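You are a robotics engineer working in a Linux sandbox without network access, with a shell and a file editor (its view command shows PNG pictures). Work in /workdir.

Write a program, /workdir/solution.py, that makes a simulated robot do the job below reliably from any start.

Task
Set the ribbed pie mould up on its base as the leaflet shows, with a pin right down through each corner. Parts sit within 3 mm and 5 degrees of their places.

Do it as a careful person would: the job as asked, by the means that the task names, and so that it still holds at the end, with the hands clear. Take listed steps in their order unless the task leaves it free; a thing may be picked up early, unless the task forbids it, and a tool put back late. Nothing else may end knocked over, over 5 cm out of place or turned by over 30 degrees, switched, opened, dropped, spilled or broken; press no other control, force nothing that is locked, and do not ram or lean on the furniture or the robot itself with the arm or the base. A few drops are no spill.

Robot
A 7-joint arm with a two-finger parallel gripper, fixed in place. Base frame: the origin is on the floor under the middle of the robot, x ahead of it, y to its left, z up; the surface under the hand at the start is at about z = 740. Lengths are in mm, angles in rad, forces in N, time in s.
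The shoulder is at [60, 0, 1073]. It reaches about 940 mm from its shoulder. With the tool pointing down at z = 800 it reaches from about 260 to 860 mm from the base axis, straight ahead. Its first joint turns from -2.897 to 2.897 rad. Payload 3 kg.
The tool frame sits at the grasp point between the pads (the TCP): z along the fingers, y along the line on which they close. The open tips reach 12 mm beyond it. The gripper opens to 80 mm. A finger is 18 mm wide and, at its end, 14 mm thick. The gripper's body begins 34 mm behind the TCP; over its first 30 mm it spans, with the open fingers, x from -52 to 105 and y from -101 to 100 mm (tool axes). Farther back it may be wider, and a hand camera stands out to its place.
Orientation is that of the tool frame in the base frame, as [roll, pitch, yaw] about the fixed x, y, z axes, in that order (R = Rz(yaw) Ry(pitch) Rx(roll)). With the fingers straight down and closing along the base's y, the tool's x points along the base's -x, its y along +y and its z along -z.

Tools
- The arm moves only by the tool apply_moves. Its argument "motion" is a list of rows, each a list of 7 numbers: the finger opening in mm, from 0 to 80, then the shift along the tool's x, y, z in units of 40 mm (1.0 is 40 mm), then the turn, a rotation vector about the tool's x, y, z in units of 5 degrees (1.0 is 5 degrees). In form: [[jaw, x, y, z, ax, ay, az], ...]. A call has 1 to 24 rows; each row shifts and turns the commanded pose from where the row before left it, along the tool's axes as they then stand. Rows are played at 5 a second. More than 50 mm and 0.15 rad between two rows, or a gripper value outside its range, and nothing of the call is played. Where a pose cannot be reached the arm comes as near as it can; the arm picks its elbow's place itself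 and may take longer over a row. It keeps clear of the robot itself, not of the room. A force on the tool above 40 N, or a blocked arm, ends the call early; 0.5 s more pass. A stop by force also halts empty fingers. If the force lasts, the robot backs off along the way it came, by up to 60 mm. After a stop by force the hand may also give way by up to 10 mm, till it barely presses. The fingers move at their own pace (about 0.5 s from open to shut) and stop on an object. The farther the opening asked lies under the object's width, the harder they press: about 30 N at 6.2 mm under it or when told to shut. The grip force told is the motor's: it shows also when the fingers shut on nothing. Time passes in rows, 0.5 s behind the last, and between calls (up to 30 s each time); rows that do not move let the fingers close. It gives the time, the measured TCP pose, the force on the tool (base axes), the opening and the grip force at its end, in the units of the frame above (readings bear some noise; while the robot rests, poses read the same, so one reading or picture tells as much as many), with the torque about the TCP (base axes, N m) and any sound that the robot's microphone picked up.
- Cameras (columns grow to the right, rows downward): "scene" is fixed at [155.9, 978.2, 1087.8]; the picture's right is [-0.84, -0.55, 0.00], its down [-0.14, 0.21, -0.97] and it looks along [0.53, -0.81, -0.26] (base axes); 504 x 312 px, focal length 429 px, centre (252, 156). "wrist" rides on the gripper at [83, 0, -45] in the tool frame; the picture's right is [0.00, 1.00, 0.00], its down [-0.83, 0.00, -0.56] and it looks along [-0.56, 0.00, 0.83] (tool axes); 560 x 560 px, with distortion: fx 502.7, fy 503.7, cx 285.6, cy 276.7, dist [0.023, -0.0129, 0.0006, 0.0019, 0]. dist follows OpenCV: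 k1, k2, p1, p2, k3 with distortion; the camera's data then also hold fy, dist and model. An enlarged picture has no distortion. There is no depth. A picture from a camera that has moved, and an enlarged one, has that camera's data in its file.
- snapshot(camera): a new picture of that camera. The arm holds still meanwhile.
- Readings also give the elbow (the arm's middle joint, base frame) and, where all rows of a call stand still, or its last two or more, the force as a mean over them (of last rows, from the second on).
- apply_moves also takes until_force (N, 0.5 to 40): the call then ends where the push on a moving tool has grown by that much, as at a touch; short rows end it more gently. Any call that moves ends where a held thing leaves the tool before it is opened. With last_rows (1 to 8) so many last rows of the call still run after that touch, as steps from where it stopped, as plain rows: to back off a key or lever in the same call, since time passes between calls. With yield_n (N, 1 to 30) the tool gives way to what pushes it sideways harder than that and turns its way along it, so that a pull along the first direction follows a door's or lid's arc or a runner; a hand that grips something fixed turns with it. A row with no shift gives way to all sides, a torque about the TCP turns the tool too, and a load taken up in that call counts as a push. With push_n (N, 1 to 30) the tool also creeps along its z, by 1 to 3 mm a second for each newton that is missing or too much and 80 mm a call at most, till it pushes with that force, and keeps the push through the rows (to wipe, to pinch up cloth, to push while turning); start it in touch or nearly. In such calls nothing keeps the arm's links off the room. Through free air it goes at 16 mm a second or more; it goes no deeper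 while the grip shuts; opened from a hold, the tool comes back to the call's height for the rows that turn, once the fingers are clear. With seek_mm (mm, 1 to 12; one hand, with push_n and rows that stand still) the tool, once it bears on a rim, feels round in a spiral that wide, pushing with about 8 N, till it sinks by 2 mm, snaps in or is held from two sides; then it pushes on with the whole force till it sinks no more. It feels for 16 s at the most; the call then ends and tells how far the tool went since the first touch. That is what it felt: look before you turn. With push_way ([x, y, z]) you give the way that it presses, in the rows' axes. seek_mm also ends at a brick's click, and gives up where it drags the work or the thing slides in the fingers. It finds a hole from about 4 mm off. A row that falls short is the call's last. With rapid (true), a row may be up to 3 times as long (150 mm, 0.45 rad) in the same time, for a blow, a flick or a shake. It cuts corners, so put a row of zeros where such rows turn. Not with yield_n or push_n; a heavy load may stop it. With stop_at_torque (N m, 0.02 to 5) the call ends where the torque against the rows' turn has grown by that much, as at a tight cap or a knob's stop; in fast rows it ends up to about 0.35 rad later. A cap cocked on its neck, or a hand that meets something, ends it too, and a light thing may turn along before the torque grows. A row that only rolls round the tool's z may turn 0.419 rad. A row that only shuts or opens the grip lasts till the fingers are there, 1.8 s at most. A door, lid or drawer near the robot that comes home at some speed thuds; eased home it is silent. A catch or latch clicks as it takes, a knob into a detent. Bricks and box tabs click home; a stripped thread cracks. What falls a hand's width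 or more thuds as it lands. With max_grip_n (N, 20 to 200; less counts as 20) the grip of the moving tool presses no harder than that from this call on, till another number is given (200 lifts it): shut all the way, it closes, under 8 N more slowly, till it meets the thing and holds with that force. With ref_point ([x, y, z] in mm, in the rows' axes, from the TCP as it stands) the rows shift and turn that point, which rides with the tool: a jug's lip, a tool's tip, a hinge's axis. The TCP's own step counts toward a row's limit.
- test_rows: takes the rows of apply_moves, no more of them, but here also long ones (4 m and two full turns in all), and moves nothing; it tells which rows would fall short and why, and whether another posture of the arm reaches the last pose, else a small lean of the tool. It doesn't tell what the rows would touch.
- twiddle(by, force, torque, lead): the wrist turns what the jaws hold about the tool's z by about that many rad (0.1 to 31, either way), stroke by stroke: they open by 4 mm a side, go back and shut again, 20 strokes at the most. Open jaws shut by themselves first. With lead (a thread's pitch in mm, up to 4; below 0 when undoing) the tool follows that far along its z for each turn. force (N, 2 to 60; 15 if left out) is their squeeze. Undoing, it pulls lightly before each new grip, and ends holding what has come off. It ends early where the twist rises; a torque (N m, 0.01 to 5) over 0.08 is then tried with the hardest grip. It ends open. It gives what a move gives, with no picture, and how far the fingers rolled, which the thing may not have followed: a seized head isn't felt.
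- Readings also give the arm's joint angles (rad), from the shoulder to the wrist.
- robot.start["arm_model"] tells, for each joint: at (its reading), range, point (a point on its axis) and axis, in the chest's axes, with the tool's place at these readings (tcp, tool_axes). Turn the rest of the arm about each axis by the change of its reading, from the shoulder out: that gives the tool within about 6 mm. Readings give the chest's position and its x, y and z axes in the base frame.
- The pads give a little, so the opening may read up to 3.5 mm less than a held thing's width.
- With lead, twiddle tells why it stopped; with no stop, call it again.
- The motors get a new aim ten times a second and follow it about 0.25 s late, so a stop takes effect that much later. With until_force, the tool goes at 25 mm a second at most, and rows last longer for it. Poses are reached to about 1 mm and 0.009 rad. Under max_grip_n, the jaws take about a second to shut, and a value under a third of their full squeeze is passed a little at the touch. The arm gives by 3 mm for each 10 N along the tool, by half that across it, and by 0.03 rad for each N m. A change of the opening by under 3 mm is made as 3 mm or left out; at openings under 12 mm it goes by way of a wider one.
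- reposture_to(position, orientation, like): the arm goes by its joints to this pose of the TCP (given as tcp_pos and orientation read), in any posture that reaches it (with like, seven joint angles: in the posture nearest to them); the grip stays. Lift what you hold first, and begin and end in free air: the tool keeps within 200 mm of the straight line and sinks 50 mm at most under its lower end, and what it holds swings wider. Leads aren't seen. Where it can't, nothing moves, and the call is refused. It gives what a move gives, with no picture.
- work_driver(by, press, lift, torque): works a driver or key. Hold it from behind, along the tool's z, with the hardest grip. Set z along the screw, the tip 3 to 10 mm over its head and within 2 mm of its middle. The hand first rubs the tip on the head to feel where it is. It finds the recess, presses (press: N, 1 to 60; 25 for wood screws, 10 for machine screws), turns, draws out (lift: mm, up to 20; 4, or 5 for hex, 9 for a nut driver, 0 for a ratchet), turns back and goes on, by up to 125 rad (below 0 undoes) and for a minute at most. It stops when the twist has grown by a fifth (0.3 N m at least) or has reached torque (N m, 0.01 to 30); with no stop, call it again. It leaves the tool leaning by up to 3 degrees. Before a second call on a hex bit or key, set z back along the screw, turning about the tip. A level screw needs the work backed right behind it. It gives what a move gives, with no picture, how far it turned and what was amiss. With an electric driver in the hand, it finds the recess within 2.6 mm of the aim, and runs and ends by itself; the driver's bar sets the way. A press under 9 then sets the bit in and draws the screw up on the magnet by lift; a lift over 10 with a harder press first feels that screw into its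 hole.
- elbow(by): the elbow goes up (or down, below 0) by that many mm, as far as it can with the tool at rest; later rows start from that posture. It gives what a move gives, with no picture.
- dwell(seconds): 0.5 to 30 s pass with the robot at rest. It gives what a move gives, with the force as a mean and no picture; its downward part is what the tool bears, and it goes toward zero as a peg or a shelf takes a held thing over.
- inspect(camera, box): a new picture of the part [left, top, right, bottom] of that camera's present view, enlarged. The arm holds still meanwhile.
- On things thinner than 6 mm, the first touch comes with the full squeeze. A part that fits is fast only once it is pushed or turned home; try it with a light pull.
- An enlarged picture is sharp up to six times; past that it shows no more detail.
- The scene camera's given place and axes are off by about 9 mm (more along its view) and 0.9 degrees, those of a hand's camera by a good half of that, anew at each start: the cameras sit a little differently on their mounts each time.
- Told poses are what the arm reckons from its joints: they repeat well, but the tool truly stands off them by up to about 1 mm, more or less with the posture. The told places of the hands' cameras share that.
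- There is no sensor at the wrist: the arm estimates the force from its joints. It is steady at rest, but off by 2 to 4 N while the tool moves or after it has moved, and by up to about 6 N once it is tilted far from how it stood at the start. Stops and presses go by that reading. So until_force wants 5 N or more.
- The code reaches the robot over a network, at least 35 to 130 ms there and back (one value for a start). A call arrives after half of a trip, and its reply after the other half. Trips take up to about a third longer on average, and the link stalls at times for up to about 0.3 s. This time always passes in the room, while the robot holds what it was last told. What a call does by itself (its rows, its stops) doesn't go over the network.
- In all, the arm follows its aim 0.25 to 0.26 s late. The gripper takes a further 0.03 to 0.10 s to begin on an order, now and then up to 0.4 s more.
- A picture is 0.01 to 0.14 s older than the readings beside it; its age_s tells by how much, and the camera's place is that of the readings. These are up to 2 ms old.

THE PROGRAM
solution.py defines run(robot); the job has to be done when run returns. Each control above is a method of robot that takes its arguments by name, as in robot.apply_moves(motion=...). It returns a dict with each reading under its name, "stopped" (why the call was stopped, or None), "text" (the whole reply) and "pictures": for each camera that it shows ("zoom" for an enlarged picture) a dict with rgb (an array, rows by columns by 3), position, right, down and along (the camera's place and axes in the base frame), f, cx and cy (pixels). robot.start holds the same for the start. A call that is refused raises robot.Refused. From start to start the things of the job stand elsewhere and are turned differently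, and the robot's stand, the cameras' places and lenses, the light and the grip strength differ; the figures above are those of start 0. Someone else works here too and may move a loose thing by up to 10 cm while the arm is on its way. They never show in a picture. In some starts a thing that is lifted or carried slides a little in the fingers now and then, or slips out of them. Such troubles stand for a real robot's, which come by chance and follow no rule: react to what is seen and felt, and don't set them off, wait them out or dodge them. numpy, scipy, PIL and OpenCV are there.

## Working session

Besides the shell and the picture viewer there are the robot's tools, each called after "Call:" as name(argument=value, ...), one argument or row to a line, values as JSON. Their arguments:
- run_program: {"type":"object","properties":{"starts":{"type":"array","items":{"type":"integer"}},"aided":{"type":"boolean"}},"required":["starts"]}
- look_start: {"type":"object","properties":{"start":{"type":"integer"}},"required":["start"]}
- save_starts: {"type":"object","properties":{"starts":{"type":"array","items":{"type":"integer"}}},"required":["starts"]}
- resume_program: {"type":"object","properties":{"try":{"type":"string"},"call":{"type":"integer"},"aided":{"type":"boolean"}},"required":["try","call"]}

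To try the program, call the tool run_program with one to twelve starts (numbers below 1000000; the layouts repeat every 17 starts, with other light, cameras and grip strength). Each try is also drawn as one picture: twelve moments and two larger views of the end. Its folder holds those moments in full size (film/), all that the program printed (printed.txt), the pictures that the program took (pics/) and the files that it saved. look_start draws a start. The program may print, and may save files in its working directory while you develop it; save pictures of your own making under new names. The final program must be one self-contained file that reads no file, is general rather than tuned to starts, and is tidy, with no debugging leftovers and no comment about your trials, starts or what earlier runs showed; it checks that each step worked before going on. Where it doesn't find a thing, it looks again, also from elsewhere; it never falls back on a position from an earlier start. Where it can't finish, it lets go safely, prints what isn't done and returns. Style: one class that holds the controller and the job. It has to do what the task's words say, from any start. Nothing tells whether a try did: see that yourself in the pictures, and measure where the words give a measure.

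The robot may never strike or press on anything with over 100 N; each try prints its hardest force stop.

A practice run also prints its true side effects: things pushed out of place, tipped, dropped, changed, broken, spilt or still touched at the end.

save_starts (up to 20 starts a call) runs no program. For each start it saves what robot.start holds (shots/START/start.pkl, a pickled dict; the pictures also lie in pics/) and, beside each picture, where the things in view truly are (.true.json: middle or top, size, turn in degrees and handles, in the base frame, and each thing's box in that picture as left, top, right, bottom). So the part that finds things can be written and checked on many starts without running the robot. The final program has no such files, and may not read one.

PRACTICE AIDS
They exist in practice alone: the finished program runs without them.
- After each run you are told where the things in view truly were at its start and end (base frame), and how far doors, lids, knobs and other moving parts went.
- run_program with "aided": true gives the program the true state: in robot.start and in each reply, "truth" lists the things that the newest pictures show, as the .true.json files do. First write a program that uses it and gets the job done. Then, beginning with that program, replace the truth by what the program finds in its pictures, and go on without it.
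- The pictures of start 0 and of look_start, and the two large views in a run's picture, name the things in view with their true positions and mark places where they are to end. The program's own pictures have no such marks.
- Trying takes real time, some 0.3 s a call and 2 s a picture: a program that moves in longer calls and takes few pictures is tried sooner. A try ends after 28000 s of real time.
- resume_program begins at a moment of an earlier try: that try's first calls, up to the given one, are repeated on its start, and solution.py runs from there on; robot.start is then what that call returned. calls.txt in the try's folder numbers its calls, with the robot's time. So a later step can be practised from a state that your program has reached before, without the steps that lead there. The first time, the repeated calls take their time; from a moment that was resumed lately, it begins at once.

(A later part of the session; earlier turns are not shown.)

```bash
cd /workdir; sed -n 1,500p dev/p5_job.py
```

```text
# ---------------------------------------------------------------- the job

ORDER = (END, SIDE, PIN)
GRASP_MARGIN, TIGHT_MARGIN, RELEASE_MARGIN = 20.0, 9.0, 12.0
MOST_SETBACKS, MOST_STEPS = 16, 90
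# Strokes on a fallen pin: how far down its shaft they begin, their angle from it (degrees) and their length.
RAKE_STROKES = [(17, 90, 22), (17, 90, 45), (17, 90, 70), (17, 90, 110), (17, 70, 50), (17, 70, 90), (17, 50, 35),
                (17, 50, 70), (17, 30, 60), (17, 30, 100), (40, 90, 35), (65, 90, 35)]


class MouldJob:
    """The controller and the job.  A step that goes wrong raises RuntimeError; the job then looks anew and goes on."""

    def __init__(self, robot):
        self.robot = robot
        self.note(robot.start)
        self.jaw = 80.0
        self.mount = np.eye(4)
        self.camera = inv(self.tool) @ camera_pose(robot.start["pictures"]["wrist"])
        self.base = self.leaflet = self.holder = self.held = self.warmth = self.last_seen = None
        self.table = TABLE_Z
        self.loose, self.fallen, self.homes, self.lifts, self.strokes = [], [], [], [], []
        # A slot's place is where its part belongs, its pose where that was seen (None while empty), on the base.
        self.slots = [Record(kind=kind, place=upright(at, yaw), pose=None) for kind, at, yaw in (
            [(END, (x, 0, GROOVE_FLOOR), np.pi / 2) for x in (-CORNER_X, CORNER_X)]
            + [(SIDE, (0, y, GROOVE_FLOOR), 0) for y in (-CORNER_Y, CORNER_Y)]
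            + [(PIN, (x, y, GROOVE_FLOOR + PIN_LENGTH), 0) for x in (-CORNER_X, CORNER_X) for y in (-CORNER_Y, CORNER_Y)])]

    # ------------------------------------------------------------ what is known

    def fitted(self):
        return [slot for slot in self.slots if slot.pose is not None]

    def empty(self, kind):
        return [slot for slot in self.slots if slot.kind is kind and slot.pose is None]

    def lacks_walls(self):
        return bool(self.empty(END) or self.empty(SIDE))

    def at_hand(self, kind):
        return [part for part in self.loose if part.kind is kind]

    def unseen(self):
        """The kinds of which a part is not accounted for."""
        parts = self.loose + self.fallen + self.load()
        return [kind for kind in ORDER if sum(part.kind is kind for part in parts) < len(self.empty(kind))]

    def forget(self, part):
        self.last_seen = middle_of(part)
        self.loose, self.fallen = ([other for other in parts if other is not part] for parts in (self.loose, self.fallen))

    def around(self, but=None):
        """All that is known to stand or lie about, besides the mould."""
        return [thing for thing in self.loose + self.fallen + [self.holder, self.leaflet] if thing and thing is not but]

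    def things(self, but=None):
        return self.around(but) + [Record(kind=slot.kind, pose=self.base @ slot.pose) for slot in self.fitted() if slot is not but]

    def obstacles(self, but=None):
        return cloud(self.things(but) + ([] if self.base is None else [Record(kind=BASE, pose=self.base)]))

    def load(self):
        return [Record(kind=self.held.kind, pose=self.tool @ self.held.pose)] if self.held else []

    def off_base(self, point):
        return beside(self.base, BASE_HALF, point)

    def base_gap(self, part):
        """How far the middle line of a standing part's foot is from the base."""
        return self.off_base(apply(part.pose, line(-part.kind.half * EX, part.kind.half * EX, 12)[:, 0])).min()

    def slabs(self):
        """The flat things that a part may lie on, each with its half sides and the height of its top."""
        slabs = [Record(kind=BASE, pose=self.base, half=BASE_HALF, top=BASE_TOP)]
        if self.holder:
            slabs.append(Record(kind=HOLDER, pose=self.holder.pose, half=HOLDER_HALF, top=HOLDER_TOP))
        return slabs

    def floor(self, point, margin=SHAFT_R):
        """The highest place that a pin's point can come down on, within this margin of the point."""
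        tops = [slab.top for slab in self.slabs() if beside(slab.pose, slab.half, point) < margin]
        return np.r_[point[:2], self.table + max(tops, default=0)]

    def far_out(self, point):
        """A cost that grows as the point leaves the part of the table on which the things stood."""
        marks = [T[:3, 3] for T in self.homes + [thing.pose for thing in [self.leaflet] if thing]]
        marks += [apply(slab.pose, (x, y, 0)) for slab in self.slabs() for x, y in product(*(both_ways([h]) for h in slab.half))]
        hull = cv2.convexHull(np.float32(marks)[:, :2].copy())
        return (max(0, -cv2.pointPolygonTest(hull, (float(point[0]), float(point[1])), True)) / 40) ** 2

    # ------------------------------------------------------------ moving

    def note(self, reply):
        self.tool = pose(reply["tcp_pos"], Rotation.from_euler("xyz", reply["orientation"]).as_rotvec())
        self.opening, self.joints = reply["opening"], np.array(reply["joint angles"])

    def play(self, poses, **options):
        """Takes the tool through these poses; tells whether something stopped it."""
        steps = [inv(a) @ b for a, b in zip([self.tool] + poses, poses)]
        rows = [[self.jaw] + np.r_[step[:3, 3] / 40, turn_of(step) / (5 * DEG)].tolist() for step in steps]
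        for first in range(0, len(rows), 24):
            reply = self.robot.apply_moves(motion=rows[first:first + 24], **options)
            self.note(reply)
            if self.held and self.opening < 1.0:
                name, self.held, self.last_seen = self.held.kind.name, None, np.r_[self.tool[:2, 3], self.table]
                raise RuntimeError(f"the {name} slipped out of the fingers")
            if reply["stopped"]:
                return True
        return False

    def glide(self, goal, step=25.0, **options):
        return self.play(straight(self.tool, goal, step), **options)

    def rise(self, by, step=25.0, **options):
        return self.glide(shifted(self.tool, by * EZ), step, **options)

    def jaws(self, opening):
        self.jaw = opening
        self.play([self.tool] * 3)

    def travel(self, goal):
        """Goes to goal by the lowest path that keeps the hand and its load off everything; tells whether it got there."""
        points = self.obstacles()

        def room(T):
            free = gap(T, HAND_BOXES + finger_boxes(max(self.jaw, self.opening)), points)
            return min(free, gap(T @ self.held.pose, self.held.kind.boxes, points)) if self.held else free

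        wanted = min(20, room(self.tool) - 2, room(goal) - 2)
        best, best_margin = None, -np.inf
        for rise, pull in sorted(product((0, 40, 90, 160), (0, 60, 130, 220)), key=sum):
            poses = arched(self.tool, goal, rise, pull)
            margin = min(min(room(T) - wanted, spare_reach(T) - min(0, spare_reach(self.tool))) for T in poses)
            if margin > best_margin:
                best, best_margin = poses, margin
            if margin >= 0:
                break
        if self.play(best):
            raise RuntimeError("the hand was stopped on its way")
        if 2.5 < length(self.tool[:3, 3] - goal[:3, 3]) < 30:
            self.glide(goal)
        return length(self.tool[:3, 3] - goal[:3, 3]) < 5

    def reach(self, goal):
        if not self.travel(goal):
            raise RuntimeError("the arm did not get where it was sent")

    def straighten(self):
        """Brings the elbow back over the arm's plane, before its drift winds a joint up.  For an empty hand, high up."""
        like = self.joints.copy()
        like[[0, 2, 4]] = azimuth(self.tool[:3, 3]), 0, 0
        if abs(self.joints[2]) > 0.35 and not self.held:
            with suppress(self.robot.Refused):
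                self.note(self.robot.reposture_to(position=self.tool[:3, 3].tolist(), like=like.tolist(),
                                                  orientation=Rotation.from_matrix(self.tool[:3, :3]).as_euler("xyz").tolist()))

    def settle(self, goal, points, tolerance=0.35, shake=2.0):
        """Corrects the pose until these points of the tool frame are where goal puts them.

        The joints stick, so each correction comes down from a little aside.
        """
        for _ in range(6):
            error = apply(self.tool, points) - apply(goal, points)
            if length(error * (1, 1, 0.4)).max() < tolerance:
                return
            aside = shifted(goal, (shake, shake, 4)) @ upright((0, 0, 0), 0.01 * shake)
            self.play(straight(self.tool, aside, 25) + [shifted(goal, 3 * EZ), goal])

    def touch_down(self, goal, beyond=10.0, ease=1.0):
        """Comes down till it touches, at most so far beyond goal, and eases off; tells how high above goal it ends."""
        if (self.glide(shifted(goal, 8 * EZ), 10, until_force=10)
                or self.glide(shifted(goal, -beyond * EZ), 1.2, until_force=6)):
            self.rise(ease)
        return self.tool[2, 3] - goal[2, 3]

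    # ------------------------------------------------------------ looking

    def look(self):
        picture = self.robot.snapshot(camera="wrist")["pictures"]["wrist"]
        return view_of(picture, self.mount, self.camera, opening=self.opening, load=self.load(), warmth=self.warmth)

    def open_view(self):
        """Has empty fingers open wide on the next move."""
        if not self.held:
            self.jaw = 80.0

    def look_from(self, T):
        if self.travel(T):
            self.straighten()
        return self.look()

    def aimed(self, point, distance, heading, pitch):
        """The tool pose from which the camera looks at the point, over the top of what is held."""
        T = hand((0, 0, 0), heading, pitch * DEG)
        return shifted(T, point - apply(T @ self.camera, distance * (EZ - 0.2 * bool(self.held) * EY)))

    def look_at(self, point, distance, headings, pitches):
        """Takes a picture of the point from the first of these directions that is open."""
        self.open_view()
        points = self.obstacles()
        poses = [self.aimed(point, distance + more, heading, pitch)
                 for more in (0, 40, 90) for heading in headings for pitch in pitches]
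        return self.look_from(min(poses, key=lambda T: strain(T, self.jaw, points, 30)))

    def look_down_at(self, point):
        return self.look_at(point, 340, [azimuth(point)], (14, 7, 0, -7))

    def look_across(self, T, height, distance, pitches):
        """Takes a picture of an oblong thing from one of its long sides."""
        middle = T[:3, 3] + height * EZ
        headings = sorted((yaw_of(T) + turn for turn in (np.pi / 2, -np.pi / 2)),
                          key=lambda heading: abs(wrap(heading - azimuth(middle))))
        return self.look_at(middle, distance, headings, pitches)

    def look_round(self, point):
        """Takes three pictures of the point's surroundings, from unlike directions that hide little of them."""
        self.open_view()
        points, near = self.obstacles(), point + np.array(list(product(range(-40, 41, 10), range(-40, 41, 10), [0])))
        poses = [self.aimed(point, 280, azimuth(point) + turn * DEG, pitch)
                 for turn in range(-105, 196, 25) for pitch in (24, 10, -4)]
        eyes = np.array([(T @ self.camera)[:3, 3] for T in poses])
        costs = np.array([strain(T, self.jaw, points, 30) + 15 * behind_things(self.things(), Record(pose=pose(eye)), near).mean()
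                          for T, eye in zip(poses, eyes)])
        chosen = []
        for _ in range(3):
            chosen.append(poses[costs.argmin()])
            costs += 10 * np.maximum(0, 1 - length(eyes - eyes[costs.argmin()]) / 200) ** 2
        return [self.look_from(T) for T in sorted(chosen, key=lambda T: polar(T)[3])]

    def sweep(self, middle, stagger=0.0):
        """Yields pictures from high up, on a near and a far arc about this azimuth."""
        self.open_view()
        near = [(turn, 400, 12) for turn in (52, 18, -18, -52)]
        far = [(turn, 650, 5) for turn in (-44, -22, 0, 22, 44)]
        for turn, radius, pitch in near + far:
            heading = middle + (turn + stagger) * DEG
            yield self.look_from(hand(SHOULDER + radius * level(heading), heading, pitch * DEG))

    def find_base(self):
        """Seeks the empty base until a picture shows all of it."""
        start = azimuth(self.tool[:3, 3])
        for view in chain([self.look()], *(self.sweep(start + turn * DEG) for turn in (-20, 40, -80))):
            for patch in base_patches(view)[:2]:
                for _ in range(3):
                    if not 250 < length((patch.pose[:3, 3] - SHOULDER)[:2]) < 950:
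                        break
                    close = self.look_at(patch.pose[:3, 3], 410, [azimuth(patch.pose[:3, 3])], (8, 0))
                    base = whole_base(close, self.table)
                    if base is not None:
                        self.warmth = table_warmth(close)
                        return base
                    patch = (base_patches(close) or [patch])[0]
        raise RuntimeError("the base was not found")

    def calibrate(self):
        """Finds how the camera sits on the hand, from pictures that show the base in different places."""
        base = self.find_base()
        views, seats = [], []
        for self.jaw, turn, pitch, distance, aside in (
                (60, 0, 0, 410, 90), (30, -70, 8, 390, 0), (60, 0, 26, 350, -80),
                (30, 0, 12, 380, 90), (60, 70, 8, 390, -80), (30, 130, 22, 380, 0)):
            heading = azimuth(base[:3, 3]) + turn * DEG
            views.append(self.look_from(self.aimed(base[:3, 3] + aside * level(heading + np.pi / 2), distance, heading, pitch)))
            seats.append(inv(self.tool) @ views[-1].told)
        seat = pose(np.mean(seats, 0)[:3, 3], turn_of(np.mean(seats, 0)))
        for view in views:
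            view.tool = view.told @ inv(seat)
        found = fit_mount(views, base)
        if not found:
            raise RuntimeError("the pictures of the base don't agree")
        self.mount, self.base = found
        self.camera, self.table = seat @ self.mount, self.base[2, 3]

    def note_walls(self, views):
        """Adds the standing walls in these pictures to the loose parts, in place of those thought to be there."""
        screens = [thing for thing in (self.leaflet, self.holder) if thing]
        for kind in (END, SIDE):
            taken = [self.base @ slot.pose for slot in self.fitted() if slot.kind is kind]
            walls = [wall for height in (0, BASE_TOP) for wall in walls_in(views, kind, self.table + height, screens)
                     if (self.off_base(wall.pose[:3, 3]) > 0) == (height == 0)
                     and all(length(wall.pose[:2, 3] - T[:2, 3]) > 25 for T in taken)]
            walls = [wall for wall in walls if self.base_gap(wall) > 0 or self.measure_askew(wall)]
            known = [part for part in self.at_hand(kind)
                     if all(length(part.pose[:3, 3] - wall.pose[:3, 3]) > 18 for wall in walls)]
            self.loose = [part for part in self.loose if part.kind is not kind] + (walls + known)[:len(self.empty(kind))]

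    def measure_askew(self, wall):
        """Measures a wall that stands on the base, and so may be tilted, from all round; tells whether it is there."""
        changes = [pose(higher * EZ, pitch * DEG * EY) for higher in (-6, 0, 6) for pitch in (-4, 0, 4)]
        changes += [pose(BEAD_Z * EZ, lean * DEG * EX) @ pose(-BEAD_Z * EZ) for lean in both_ways((8, 16, 24))]
        others = [thing for thing in self.things() if length(thing.pose[:3, 3] - wall.pose[:3, 3]) > 18]
        found = best_fit(self.look_round(middle_of(wall)), wall_outline(wall.kind), wall.pose, changes,
                         (4, 4, 4, 0.06, 0.05, 0.03), (5, 3, 1.5, 0.8, 0.5), others=others)
        wall.pose = found.pose
        return found.support > 0.45

    def note_holder(self, views):
        """Takes the holder's place over from these pictures, with its pins; tells whether they show it."""
        holder = holder_in(views, self.table)
        if holder and self.holder:
            if holder.pose[:3, 0] @ self.holder.pose[:3, 0] < 0:
                holder.pose = holder.pose @ HALF_TURN
            self.move_holder(holder.pose)
        elif holder:
            self.holder = holder
            self.loose += [Record(kind=PIN, pose=holder.pose @ pose((x, 0, RING_Z))) for x in HOLDER_HOLES]
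        return holder is not None

    def move_holder(self, T):
        change = T @ inv(self.holder.pose)
        for thing in [self.holder] + [pin for pin in self.at_hand(PIN) if self.off_base(pin.pose[:3, 3]) > 0]:
            thing.pose = change @ thing.pose

    def track_holder(self, view):
        """Measures the holder; tells whether it is about where it was."""
        found = fit([view], holder_outline, self.holder.pose, (3, 3, 0.7, 0, 0, 0.02), (5, 2.5, 1.2), orange, self.load())
        if found.support > 0.4:
            self.move_holder(found.pose)
        return found.support > 0.4

    def count_pins(self):
        """Looks which pins stand in the holder."""
        view = self.look_across(self.holder.pose, 60, 290, (0, -6, 6))
        if not self.note_holder([view]):
            self.survey()
            view = self.look_across(self.holder.pose, 60, 290, (0, -6, 6))
            if not self.note_holder([view]):
                raise RuntimeError("the pin holder was not found")
        self.loose = [part for part in self.loose if part.kind is not PIN or self.off_base(part.pose[:3, 3]) == 0]
        self.loose += pins_in(view, self.holder)

    def note_pin_near(self, point):
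        """Looks from all round for a fallen pin near this point."""
        found = fallen_pin(self.look_round(self.floor(point) + 5 * EZ), self.table, self.things())
        if found and found.support > 0.3:
            # The jaws are to close level, whichever way the ring has rolled.
            T = along_axis(found.pose[:3, 3], found.pose[:3, 2])
            self.fallen.append(Record(kind=PIN, pose=T if lies(T) else T @ upright((0, 0, 0), np.pi / 2)))

    def note_fallen_pins(self, views):
        """Looks closer at the brass in these pictures that is no known pin."""
        found = [patch for view in views for patch in patches(view, stray_brass(view, self.things()), self.table + 10, 70, 1)]
        visited = []
        for patch in sorted(found, key=lambda patch: -patch.area):
            spot = patch.pose[:3, 3]
            if PIN in self.unseen() and len(visited) < 3 and all(length(spot - other) > 60 for other in visited):
                visited.append(spot)
                self.note_pin_near(spot)

    def note_fallen_walls(self, views):
        """Looks closer at what may be a wall that lies flat in these pictures."""
        def guesses_in(views):
            found = [part for view in views for kind in (END, SIDE) for part in lying_in(view, kind, self.table, self.things())]
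            return sorted(found, key=lambda part: -part.likeness)

        guesses, visited = guesses_in(views), []
        for guess in guesses[:12]:
            spot = middle_of(guess)
            if (guess.kind in self.unseen() and len(visited) < 3 and all(length(spot - other) > 50 for other in visited)
                    and fit_lying([guess.view], guess.kind, guess.pose, (6, 3, 1.5, 1), self.things()).support > 0.4):
                visited.append(spot)
                close = self.look_round(spot)
                near = [[part for part in parts if part.kind is kind and length(middle_of(part) - spot) < 70][:2]
                        for parts in (guesses, guesses_in(close)) for kind in (END, SIDE)]
                wall = fallen_wall(close, sum(near, []), self.things())
                if wall and all(length(middle_of(wall) - middle_of(other)) > 10 for other in self.fallen):
                    self.fallen = sorted(self.fallen + [wall], key=lambda part: -middle_of(part)[2])

    def note_all(self, views):
        self.note_holder(views)
        self.note_walls(views)
        if END in self.unseen() or SIDE in self.unseen():
            self.note_fallen_walls(views)
        if PIN in self.unseen():
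            self.note_fallen_pins(views)

    def survey(self):
        """Looks the table over for the leaflet, the pin holder and the parts that are still needed."""
        for stagger in (0, 12, -30, 32):
            views = list(self.sweep(azimuth(self.base[:3, 3]), stagger))
            self.leaflet = leaflet_in(views) or self.leaflet
            self.note_all(views)
            if not self.unseen():
                break
        self.homes = self.homes or [part.pose for part in self.loose if part.kind is not PIN]

    def seek(self):
        """Looks for the parts that are not accounted for: where one was last seen, then all over the table."""
        if self.last_seen is not None:
            if PIN in self.unseen() and self.holder:
                self.count_pins()
            if self.unseen():
                self.note_all([self.look_down_at(self.last_seen)])
        if self.unseen():
            self.survey()
        self.last_seen = None

    def track_base(self, view):
        """Measures the base, roughly with its walls, then by its own edges; tells whether it is about where it was."""
        rough = fit([view], mould_outline(self.fitted()), self.base, (3, 3, 0.7, 0, 0, 0.02), (4, 2.5, 1.5),
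                    others=self.around() + self.load(), play=0.4)
        found = fit([view], base_outline, rough.pose, (1.5, 1.5, 0.5, 0, 0, 0.01), (4, 2, 1, 0.5),
                    others=self.things() + self.load(), play=0.1)
        edges = [np.abs(found.points[:, axis]) > BASE_HALF[axis] - 1 for axis in (0, 1)]
        there = rough.support > 0.35 and all(found.hits[edge].sum() >= 0.3 * (edge.sum() - 8) for edge in edges)
        if there:
            self.base = found.pose
        return there

    def refind_base(self):
        """Seeks the base from above, round where it was."""
        old = self.base
        for aside in (0, 80, -80):
            view = self.look_down_at(old[:3, 3] + aside * level(azimuth(old[:3, 3]) + np.pi / 2))
            if self.track_base(view):
                return
            for patch in base_patches(view):
                yaw = yaw_of(old) + wrap(yaw_of(patch.pose) - yaw_of(old), np.pi)
                rough = upright((*patch.pose[:2, 3], self.table), yaw)
                self.base = fit([view], base_outline, rough, (20, 20, 1, 0, 0, 0.2), (25, 12, 6, 3)).pose
                if self.track_base(view):
                    return
            self.base = old
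        raise RuntimeError("the base is no longer where it was")

    def seated(self, slot, view):
        """The pose on the base of the part that the picture shows in this slot, or None."""
        guess = self.base @ slot.place
        if slot.kind is PIN:
            found = ring_at(view, guess, (2, 1.5, 1.5, 0, 0, 0.15), self.load())
            there = found.support > 0.3
        else:
            found = best_fit([view], wall_outline(slot.kind, BASE_TOP), guess, [pose((0, y, 0)) for y in (-1.2, 1.2)],
                             (1, 1, 0.3, 0.005, 0.005, 0.015), (2, 1, 0.5, 0.4), others=self.things(but=slot) + self.load())
            seen, bright = glint(view, found.pose, slot.kind)
            there = found.support + bright.sum() / (seen.sum() + 1) > 0.95
        return inv(self.base) @ found.pose if there and length(found.pose[:3, 3] - guess[:3, 3]) < 4 else None

    def check(self):
        """Looks whether all that was put in sits in its place, and measures it anew."""
        doubtful = self.fitted()
        for pitches in ((14, 6, 0), (0, -8), (26, 20)):
            view = self.look_across(self.base, 30, 290, pitches)
            if not self.track_base(view):
                self.refind_base()
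                continue
            seats = [(slot, self.seated(slot, view)) for slot in doubtful]
            doubtful = [slot for slot, seat in seats
                        if seat is None or abs(wrap(yaw_of(seat) - yaw_of(slot.place), np.pi)) > 4 * DEG]
            for slot, seat in seats:
                slot.pose = slot.pose if seat is None else seat
            if not doubtful:
                return view
        for slot in doubtful:
            slot.pose, self.last_seen = None, self.base[:3, 3]
        raise RuntimeError("not all parts sit where they were put")

    # ------------------------------------------------------------ picking a part up

    def open_slots(self, kind):
        """The empty slots, each either way round, as places for a part."""
        return [Record(pose=self.base @ slot.place @ turn, cost=0, slot=slot, on_base=slot.place @ turn)
                for slot in self.empty(kind) for turn in (np.eye(4), HALF_TURN)]

    def free_spots(self, kind):
        """Places where a part can stand and wait: where the walls stood, or the holder's empty holes."""
        if kind is PIN:
            spots = [self.holder.pose @ pose((x, 0, RING_Z)) for x in HOLDER_HOLES]
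            points = cloud(self.at_hand(PIN) + self.fallen)
        else:
            spots = [T @ pose((0, aside, 0)) for T in self.homes for aside in (0, -50, 50)]
            points = self.obstacles()
        return [Record(pose=T @ turn, cost=self.far_out(T[:3, 3]) + max(0, 120 - room) / 20) for T in spots
                if (room := gap(T, kind.boxes, points)) > 15 for turn in (np.eye(4), HALF_TURN)]

    def shows(self, kind, held):
        """Whether the camera sees the far tube of a wall that is held so."""
        mouth = apply(inv(self.camera) @ held, (-kind.span, 0, kind.tube[1]))
        return mouth[2] > 30 and -0.36 < mouth[1] / mouth[2] < 0.2

    def above_floor(self, T, opening):
        """Whether the fingertips can come down about as far as this pose has them."""
        tips = apply(T, list(product((-6, 6), both_ways([opening / 2, opening / 2 + 10]), [FINGER_TIP])))
        return all(tip[2] > self.floor(tip, 0.5)[2] - 2 for tip in tips)

    def plan_grip(self, parts, places, but=None):
        """Chooses one of these like parts, and a grip with which it can be taken and brought to one of the places."""
        kind, flat = parts[0].kind, lies(parts[0].pose)
        width = kind.width if flat or any(part is parts[0] for part in self.fallen) else kind.thickness
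        clouds = [(part, self.obstacles(but or part), cloud([part])) for part in parts]
        best, least = None, np.inf
        for grip in flat_grips(kind) if flat else grips(kind):
            if grip.cost < least and (flat or kind is PIN or self.shows(kind, grip.held)):
                for (part, points, own), margin in product(clouds, (GRASP_MARGIN, TIGHT_MARGIN)):
                    T, opening = part.pose @ grip.hand, min(80.0, width + margin)
                    total = grip.cost + (GRASP_MARGIN - margin) / 2 + strain(T, opening, points)
                    if total < least and gap(T, HAND_BOXES, own) > 5 and self.above_floor(T, opening):
                        total += sum(strain(shifted(T, by * EZ), opening, points) for by in (45, 90))
```

```bash
cd /workdir; sed -n 501,800p dev/p5_job.py
```

```text
                        total += easiest(places, grip.held, width + RELEASE_MARGIN, points)[0]
                        if total < least:
                            best, least = Record(part=part, grip=grip, width=width, opening=opening, cost=total), total
        return best

    def remeasure(self, part):
        """Measures a loose part from close by, and makes sure that it is still there."""
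        view = self.look()
        if lies(part.pose):
            found = fit_lying([view], part.kind, part.pose, (4, 2, 1, 0.5), self.things(but=part))
            there, part.pose = found.support > 0.3, found.pose
        elif part.kind is not PIN:
            found = best_fit([view], wall_outline(part.kind), part.pose, all_round(2.5),
                             (2, 2, 1.5, 0, 0, 0.02), (1.5, 0.8, 0.5, 0.4), others=self.things(but=part))
            there, part.pose = found.support > 0.3, found.pose
        elif self.off_base(part.pose[:3, 3]) > 10:
            there = self.track_holder(view)
        else:
            on_base = inv(self.base) @ part.pose
            there, part.pose = self.track_base(view), self.base @ on_base
        if not there:
            self.forget(part)
            raise RuntimeError(f"the {part.kind.name} is not where it was")

    def take(self, plan):
        """Grips a part as planned and lifts it."""
        part, grip, flat = plan.part, plan.grip, lies(plan.part.pose)
        self.jaw = plan.opening
        self.reach(shifted(part.pose @ grip.hand, 90 * EZ))
        self.remeasure(part)
        free = not self.glide(shifted(part.pose @ grip.hand, 30 * EZ), 12, until_force=10)
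        if free:
            self.remeasure(part)
            if flat:
                free = self.touch_down(part.pose @ grip.hand, 5, 0.5 * (part.kind is not PIN)) < 3
            else:
                free = not self.glide(part.pose @ grip.hand, 12, until_force=10)
        if not free:
            self.forget(part)
            raise RuntimeError(f"the fingers met something on their way to the {part.kind.name}")
        if not flat:
            self.remeasure(part)
            self.settle(part.pose @ grip.hand, np.zeros((1, 3)), 0.6, 0)
        slack = inv(part.pose @ grip.hand) @ self.tool
        self.forget(part)
        self.lift(part.kind, shifted(grip.held, -slack[:3, 3] * (1, 0, 1)), plan.width)

    def lift(self, kind, taken, width):
        """Shuts the jaws on a part that sits so between them and is at most this wide there, and lifts it."""
        self.jaws(0.0)
        if not (kind.thickness if kind is PIN else width) - 2.5 < self.opening < width + 1.5:
            raise RuntimeError(f"the fingers did not close on the {kind.name}")
        flat = lies(self.tool @ taken)
        if kind is PIN and not flat:
            taken = spun(taken, self.opening)
        self.held = Record(kind=kind, pose=taken, taken=taken, width=self.opening + 0.5, tries=0, felt=False)
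        self.last_seen = None
        up = EZ if flat else (self.tool @ taken)[:3, 2]
        self.glide(shifted(self.tool, 35 * up), 10)
        self.glide(shifted(self.tool, (70 if kind is PIN else 50) * up))

    def take_one(self, kind, parts, places):
        plan = parts and self.plan_grip(parts, places)
        if not plan:
            raise RuntimeError(f"the {kind.name} is {'out of reach' if parts else 'not where it was'}")
        self.take(plan)

    def review(self, wall):
        """Looks at a standing wall and its surroundings once more."""
        middle = wall.pose[:3, 3] + 40 * EZ
        headings = azimuth(middle) + np.array([0, 45, -45]) * DEG
        view = self.look_at(middle, 340, headings[np.abs(np.sin(headings - yaw_of(wall.pose))) > 0.6], (14, 7, 0, -7))
        self.forget(wall)
        self.note_holder([view])
        self.note_walls([view])

    def pick(self, kind):
        """Takes the handiest of the standing parts of this kind, but first any that stands at the base."""
        def choice():
            return [part for part in self.at_hand(kind) if self.base_gap(part) < 15] or self.at_hand(kind)

        if not self.at_hand(kind):
            self.fallen, self.lifts = [], []
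            raise RuntimeError(f"no {kind.name} was found that can be taken")
        if kind is PIN:
            self.count_pins()
        else:
            plan = self.plan_grip(choice(), self.open_slots(kind))
            self.review(plan.part if plan else choice()[0])
        self.take_one(kind, choice(), self.open_slots(kind))

    # ------------------------------------------------------------ putting it in

    def measure_held(self):
        """Measures how the part sits in the hand, where it may have slid down or swung; gives the picture."""
        view, held = self.look(), self.held
        if held.kind is PIN:
            # A slide looks much like a lean.  Unless the pin's reach has been felt, a clear one counts as a slide.
            guess = view.tool @ spun(held.taken, 0)
            slid = best_fit([view], point_outline, guess, [pose((0, 0, -by)) for by in range(4, 22, 4)],
                            (0, 1, 8, 0.02, 0, 0), (3, 2, 1.2, 0.8), orange)
            if not held.felt and slid.support > 0.6 and (inv(guess) @ slid.pose)[2, 3] < -3.5:
                guess = slid.pose
            found = best_fit([view], point_outline, guess, [pose(turn=(0, lean * DEG, 0)) for lean in both_ways(range(3, 30, 3))],
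                             (0.5, 0.7, 0.7, 0.02, 0.03, 0), (2.5, 1.8, 1.2, 0.8), orange, enough=0.62)
        else:
            changes = [inv(held.pose) @ pose(turn=(0, swing * DEG, 0)) @ held.pose @ pose((0, 0, -by))
                       for swing in range(-15, 16, 3) for by in range(0, 22, 3)]
            found = best_fit([view], wall_outline(held.kind), view.tool @ held.pose, changes + [pose(EY), pose(-EY)],
                             (1.5, 0.7, 1.5, 0.01, 0.02, 0.006), (1.5, 0.7, 0.4, 0.25), enough=0.55)
        if found.support > 0.4:
            held.pose = inv(view.tool) @ found.pose
            held.pose = spun(held.pose, held.width) if held.kind is PIN else held.pose
        return view

    def easiest(self, places, but=None):
        strain, place = easiest(places, self.held.pose, self.held.width + RELEASE_MARGIN, self.obstacles(but))
        if strain == np.inf:
            raise RuntimeError(f"there is no room to put the {self.held.kind.name} down")
        return place

    def holding_at(self, place, above, aside=0.0):
        """The tool pose that has the held part above this place on the base, and aside of it, outward."""
        outward = unit(place[:3, 3] * (1, 1, 0))
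        return self.base @ shifted(place, above * EZ + aside * outward) @ inv(self.held.pose)

    def hover(self, above, aside=0.0):
        """Brings the held part over a slot; gives the slot and the part's place on the base."""
        for _ in range(3):
            place = self.easiest(self.open_slots(self.held.kind))
            self.reach(self.holding_at(place.on_base, above, aside))
            if self.track_base(self.measure_held()):
                return place.slot, place.on_base
            self.refind_base()
        raise RuntimeError("the base can't be made out")

    def height_over(self, place):
        return (inv(self.base) @ self.tool @ self.held.pose)[2, 3] - place[2, 3]

    def release(self):
        width, self.held = self.held.width, None
        self.jaws(min(80.0, width + RELEASE_MARGIN))
        self.rise(30, 10)
        self.rise(50)

    def put_wall(self):
        """Stands the held wall in the groove.  A side comes in from outside, between the tubes of the ends."""
        kind = self.held.kind
        aside = 14.0 if kind is SIDE else 0.0
        slot, place = self.hover(80, aside)
        place = shifted(place, 0.25 * unit(place[:3, 3] * (1, 1, 0)))
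        if kind is SIDE:
            tubes = np.concatenate([apply(end.pose, [(-END.span, 0, 20), (END.span, 0, 20)]) for end in self.slots[:2]])
            place[0, 3] = tubes[tubes[:, 1] * place[1, 3] > 0, 0].mean()
        clear = BASE_TOP - GROOVE_FLOOR + 3
        for search in (2, 3.5, 5):
            if self.glide(self.holding_at(place, clear + 4, aside), 12, until_force=10):
                self.rise(8, 4)
                self.measure_held()
                continue
            self.track_base(self.measure_held())
            self.settle(self.holding_at(place, clear, aside), apply(self.held.pose, [(-kind.span, 0, 0), (kind.span, 0, 0)]))
            if not aside or not self.glide(self.holding_at(place, clear), 2, until_force=8):
                self.rise(-self.height_over(place) - 5, 1, until_force=6)
                if 3 <= self.height_over(place) < clear:
                    self.play([self.tool] * 3, push_n=8, seek_mm=search)
            if self.height_over(place) < 3:
                slot.pose = place
                self.rise(1.0)
                return self.release()
            self.rise(clear + 1 - self.height_over(place), 4)
        self.glide(self.holding_at(place, self.height_over(place), aside), 4)
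        raise RuntimeError(f"the {kind.name} did not go into the groove")

    def put_pin(self):
        """Pushes the held pin down through a corner."""
        slot, place = self.hover(WALL_TOP + 40)
        for _ in range(3):
            self.glide(self.holding_at(place, WALL_TOP + 13), 12, until_force=10)
            view = self.measure_held()
            self.track_base(view)
            corner = self.base @ pose((*place[:2, 3], GROOVE_FLOOR + WALL_TOP))
            mouth = best_fit([view], mouth_outline, corner, all_round(3), (1.5, 1.5, 0.3, 0, 0, 0), (2.5, 1.2, 0.6, 0.3),
                             others=self.load(), enough=0.6)
            if mouth.support > 0.35:
                place[:2, 3] = apply(inv(self.base), mouth.pose[:3, 3])[:2]
            self.settle(self.holding_at(place, WALL_TOP + 5), apply(self.held.pose, [(0, 0, -PIN_LENGTH)]), 0.4)
            if not self.rise(7 - self.height_over(place), 3, until_force=10):
                self.rise(-self.height_over(place) - 7, 1, until_force=7)
            height = self.height_over(place)
            if height < 8:
                slot.pose = place
                self.rise(1.0)
                return self.release()
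            if height > WALL_TOP - 8:
                # Where the point met the top of the corner tells how far down the pin really reaches.
                slide = (inv(self.held.taken) @ self.held.pose)[2, 3] + WALL_TOP - 1 - height
                self.held.taken, self.held.felt = self.held.taken @ pose((0, 0, slide)), True
            self.rise(max(WALL_TOP + 8 - height, 10), 8)
        raise RuntimeError("the pin did not go down through the corner")

    def put_in(self):
        self.held.tries += 1
        if self.held.kind is PIN:
            self.put_pin()
        else:
            self.put_wall()
        self.check()

    # ------------------------------------------------------------ putting things right

    def set_aside(self):
        """Puts the held part down where it can wait."""
        kind, flat = self.held.kind, lies(self.tool @ self.held.pose)
        try:
            place = self.easiest(self.ramps(kind) if flat else self.free_spots(kind))
        except RuntimeError:
            return self.let_go()
        for aside in (0, 2, -2):
            self.reach(shifted(place.pose @ inv(self.held.pose), (45 if kind is PIN and not flat else 85) * EZ))
            view = self.look() if flat else self.measure_held()
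            if kind is PIN and not flat:
                change = inv(self.holder.pose) @ place.pose
                self.track_holder(view)
                place.pose = self.holder.pose @ change
            if down := self.touch_down(place.pose @ pose((aside, 0, 0)) @ inv(self.held.pose)) < 4:
                break
        self.release()
        self.last_seen = place.pose[:3, 3]
        if down:
            (self.fallen if flat else self.loose).append(Record(kind=kind, pose=place.pose))

    def let_go(self):
        """Lowers the held part, however it hangs, onto a free bit of the table and opens the hand."""
        points = self.obstacles()
        spots = [self.base[:3, 3] + far * level(turn * DEG) for far in (160, 230) for turn in range(0, 360, 20)]
        spot = min(spots, key=lambda spot: strain(hand(spot + 30 * EZ, azimuth(spot)), 40, points) + self.far_out(spot)
                   - min(140, length(points - spot).min()) / 15)
        self.reach(hand(spot + 170 * EZ, azimuth(spot)))
        self.rise(-170, 4, until_force=8)
        self.release()
        self.last_seen = spot

    def take_out(self, near):
        """Takes one of the parts that came last out of the mould again, the nearest to this point."""
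        kind = self.fitted()[-1].kind
        slot = min((slot for slot in self.fitted() if slot.kind is kind),
                   key=lambda slot: length(apply(self.base, slot.place[:3, 3]) - near))
        part, slot.pose = Record(kind=kind, pose=self.base @ slot.pose), None
        self.loose.append(part)
        self.take_one(kind, [part], self.free_spots(kind))

    def clear_away(self, wall):
        """Moves a standing wall to where it is less in the way."""
        self.review(wall)
        walls = [part for part in self.at_hand(wall.kind) if length(part.pose[:3, 3] - wall.pose[:3, 3]) < 30]
        self.take_one(wall.kind, walls, self.free_spots(wall.kind))
        self.set_aside()

    def make_room(self, spot):
        """Sets the standing wall aside that is nearest to the spot, or what holds it; tells whether one was near."""
        distance, wall = min(((gap(thing.pose, thing.kind.boxes, [spot]), thing) for thing in self.things()
                              if thing.kind in (END, SIDE) and not lies(thing.pose)),
                             key=lambda option: option[0], default=(np.inf, None))
        if distance > 130:
            return False
        if self.held:
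            self.set_aside()
        elif any(wall is part for part in self.loose):
            self.clear_away(wall)
        else:
            self.take_out(spot)
            self.set_aside()
        return True

    def ramps(self, kind, but=None):
        """Places where a part can lie with its foot toward an edge of the base, to be swung up about that edge."""
        points, places = cloud(self.things(but)), []
        for side, along, run in product(range(4), both_ways((0, 25, 56)), (8,) if kind is PIN else (28, 60)):
            if abs(along) + kind.offsets[0] > BASE_HALF[1 - side % 2] - 25:
                continue
            angle = yaw_of(self.base) + side * np.pi / 2
            out = level(angle)
            edge = self.base[:3, 3] + BASE_HALF[side % 2] * out + along * np.cross(EZ, out)
            at_edge, start = (lying(kind, edge + (kind.foot + by) * out + kind.rest * EZ, angle + np.pi / 2) for by in (0, run))
            place = Record(pose=start, out=out, run=run, cost=abs(along) / 50 + self.far_out(edge + (run + 85) * out))
            if kind is PIN:
                place.pose = start @ pose((0, 0, -PIN_LENGTH), (-5 * DEG, 0, 0)) @ pose((0, 0, PIN_LENGTH))
            else:
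                place.scoop = min(scoops(kind, edge, out, run, points), key=lambda scoop: scoop.cost)
                place.cost += place.scoop.cost
            if place.cost < np.inf and min(gap(T, kind.boxes, points) for T in (at_edge, place.pose)) > 8:
                places.append(place)
        return places

    def meet_edge(self, place):
        if not self.glide(shifted(self.tool, -(place.run + 20) * place.out), 2, until_force=8):
            raise RuntimeError("the base's edge was not met")

    def swing_up(self, place, across, up, degrees):
```

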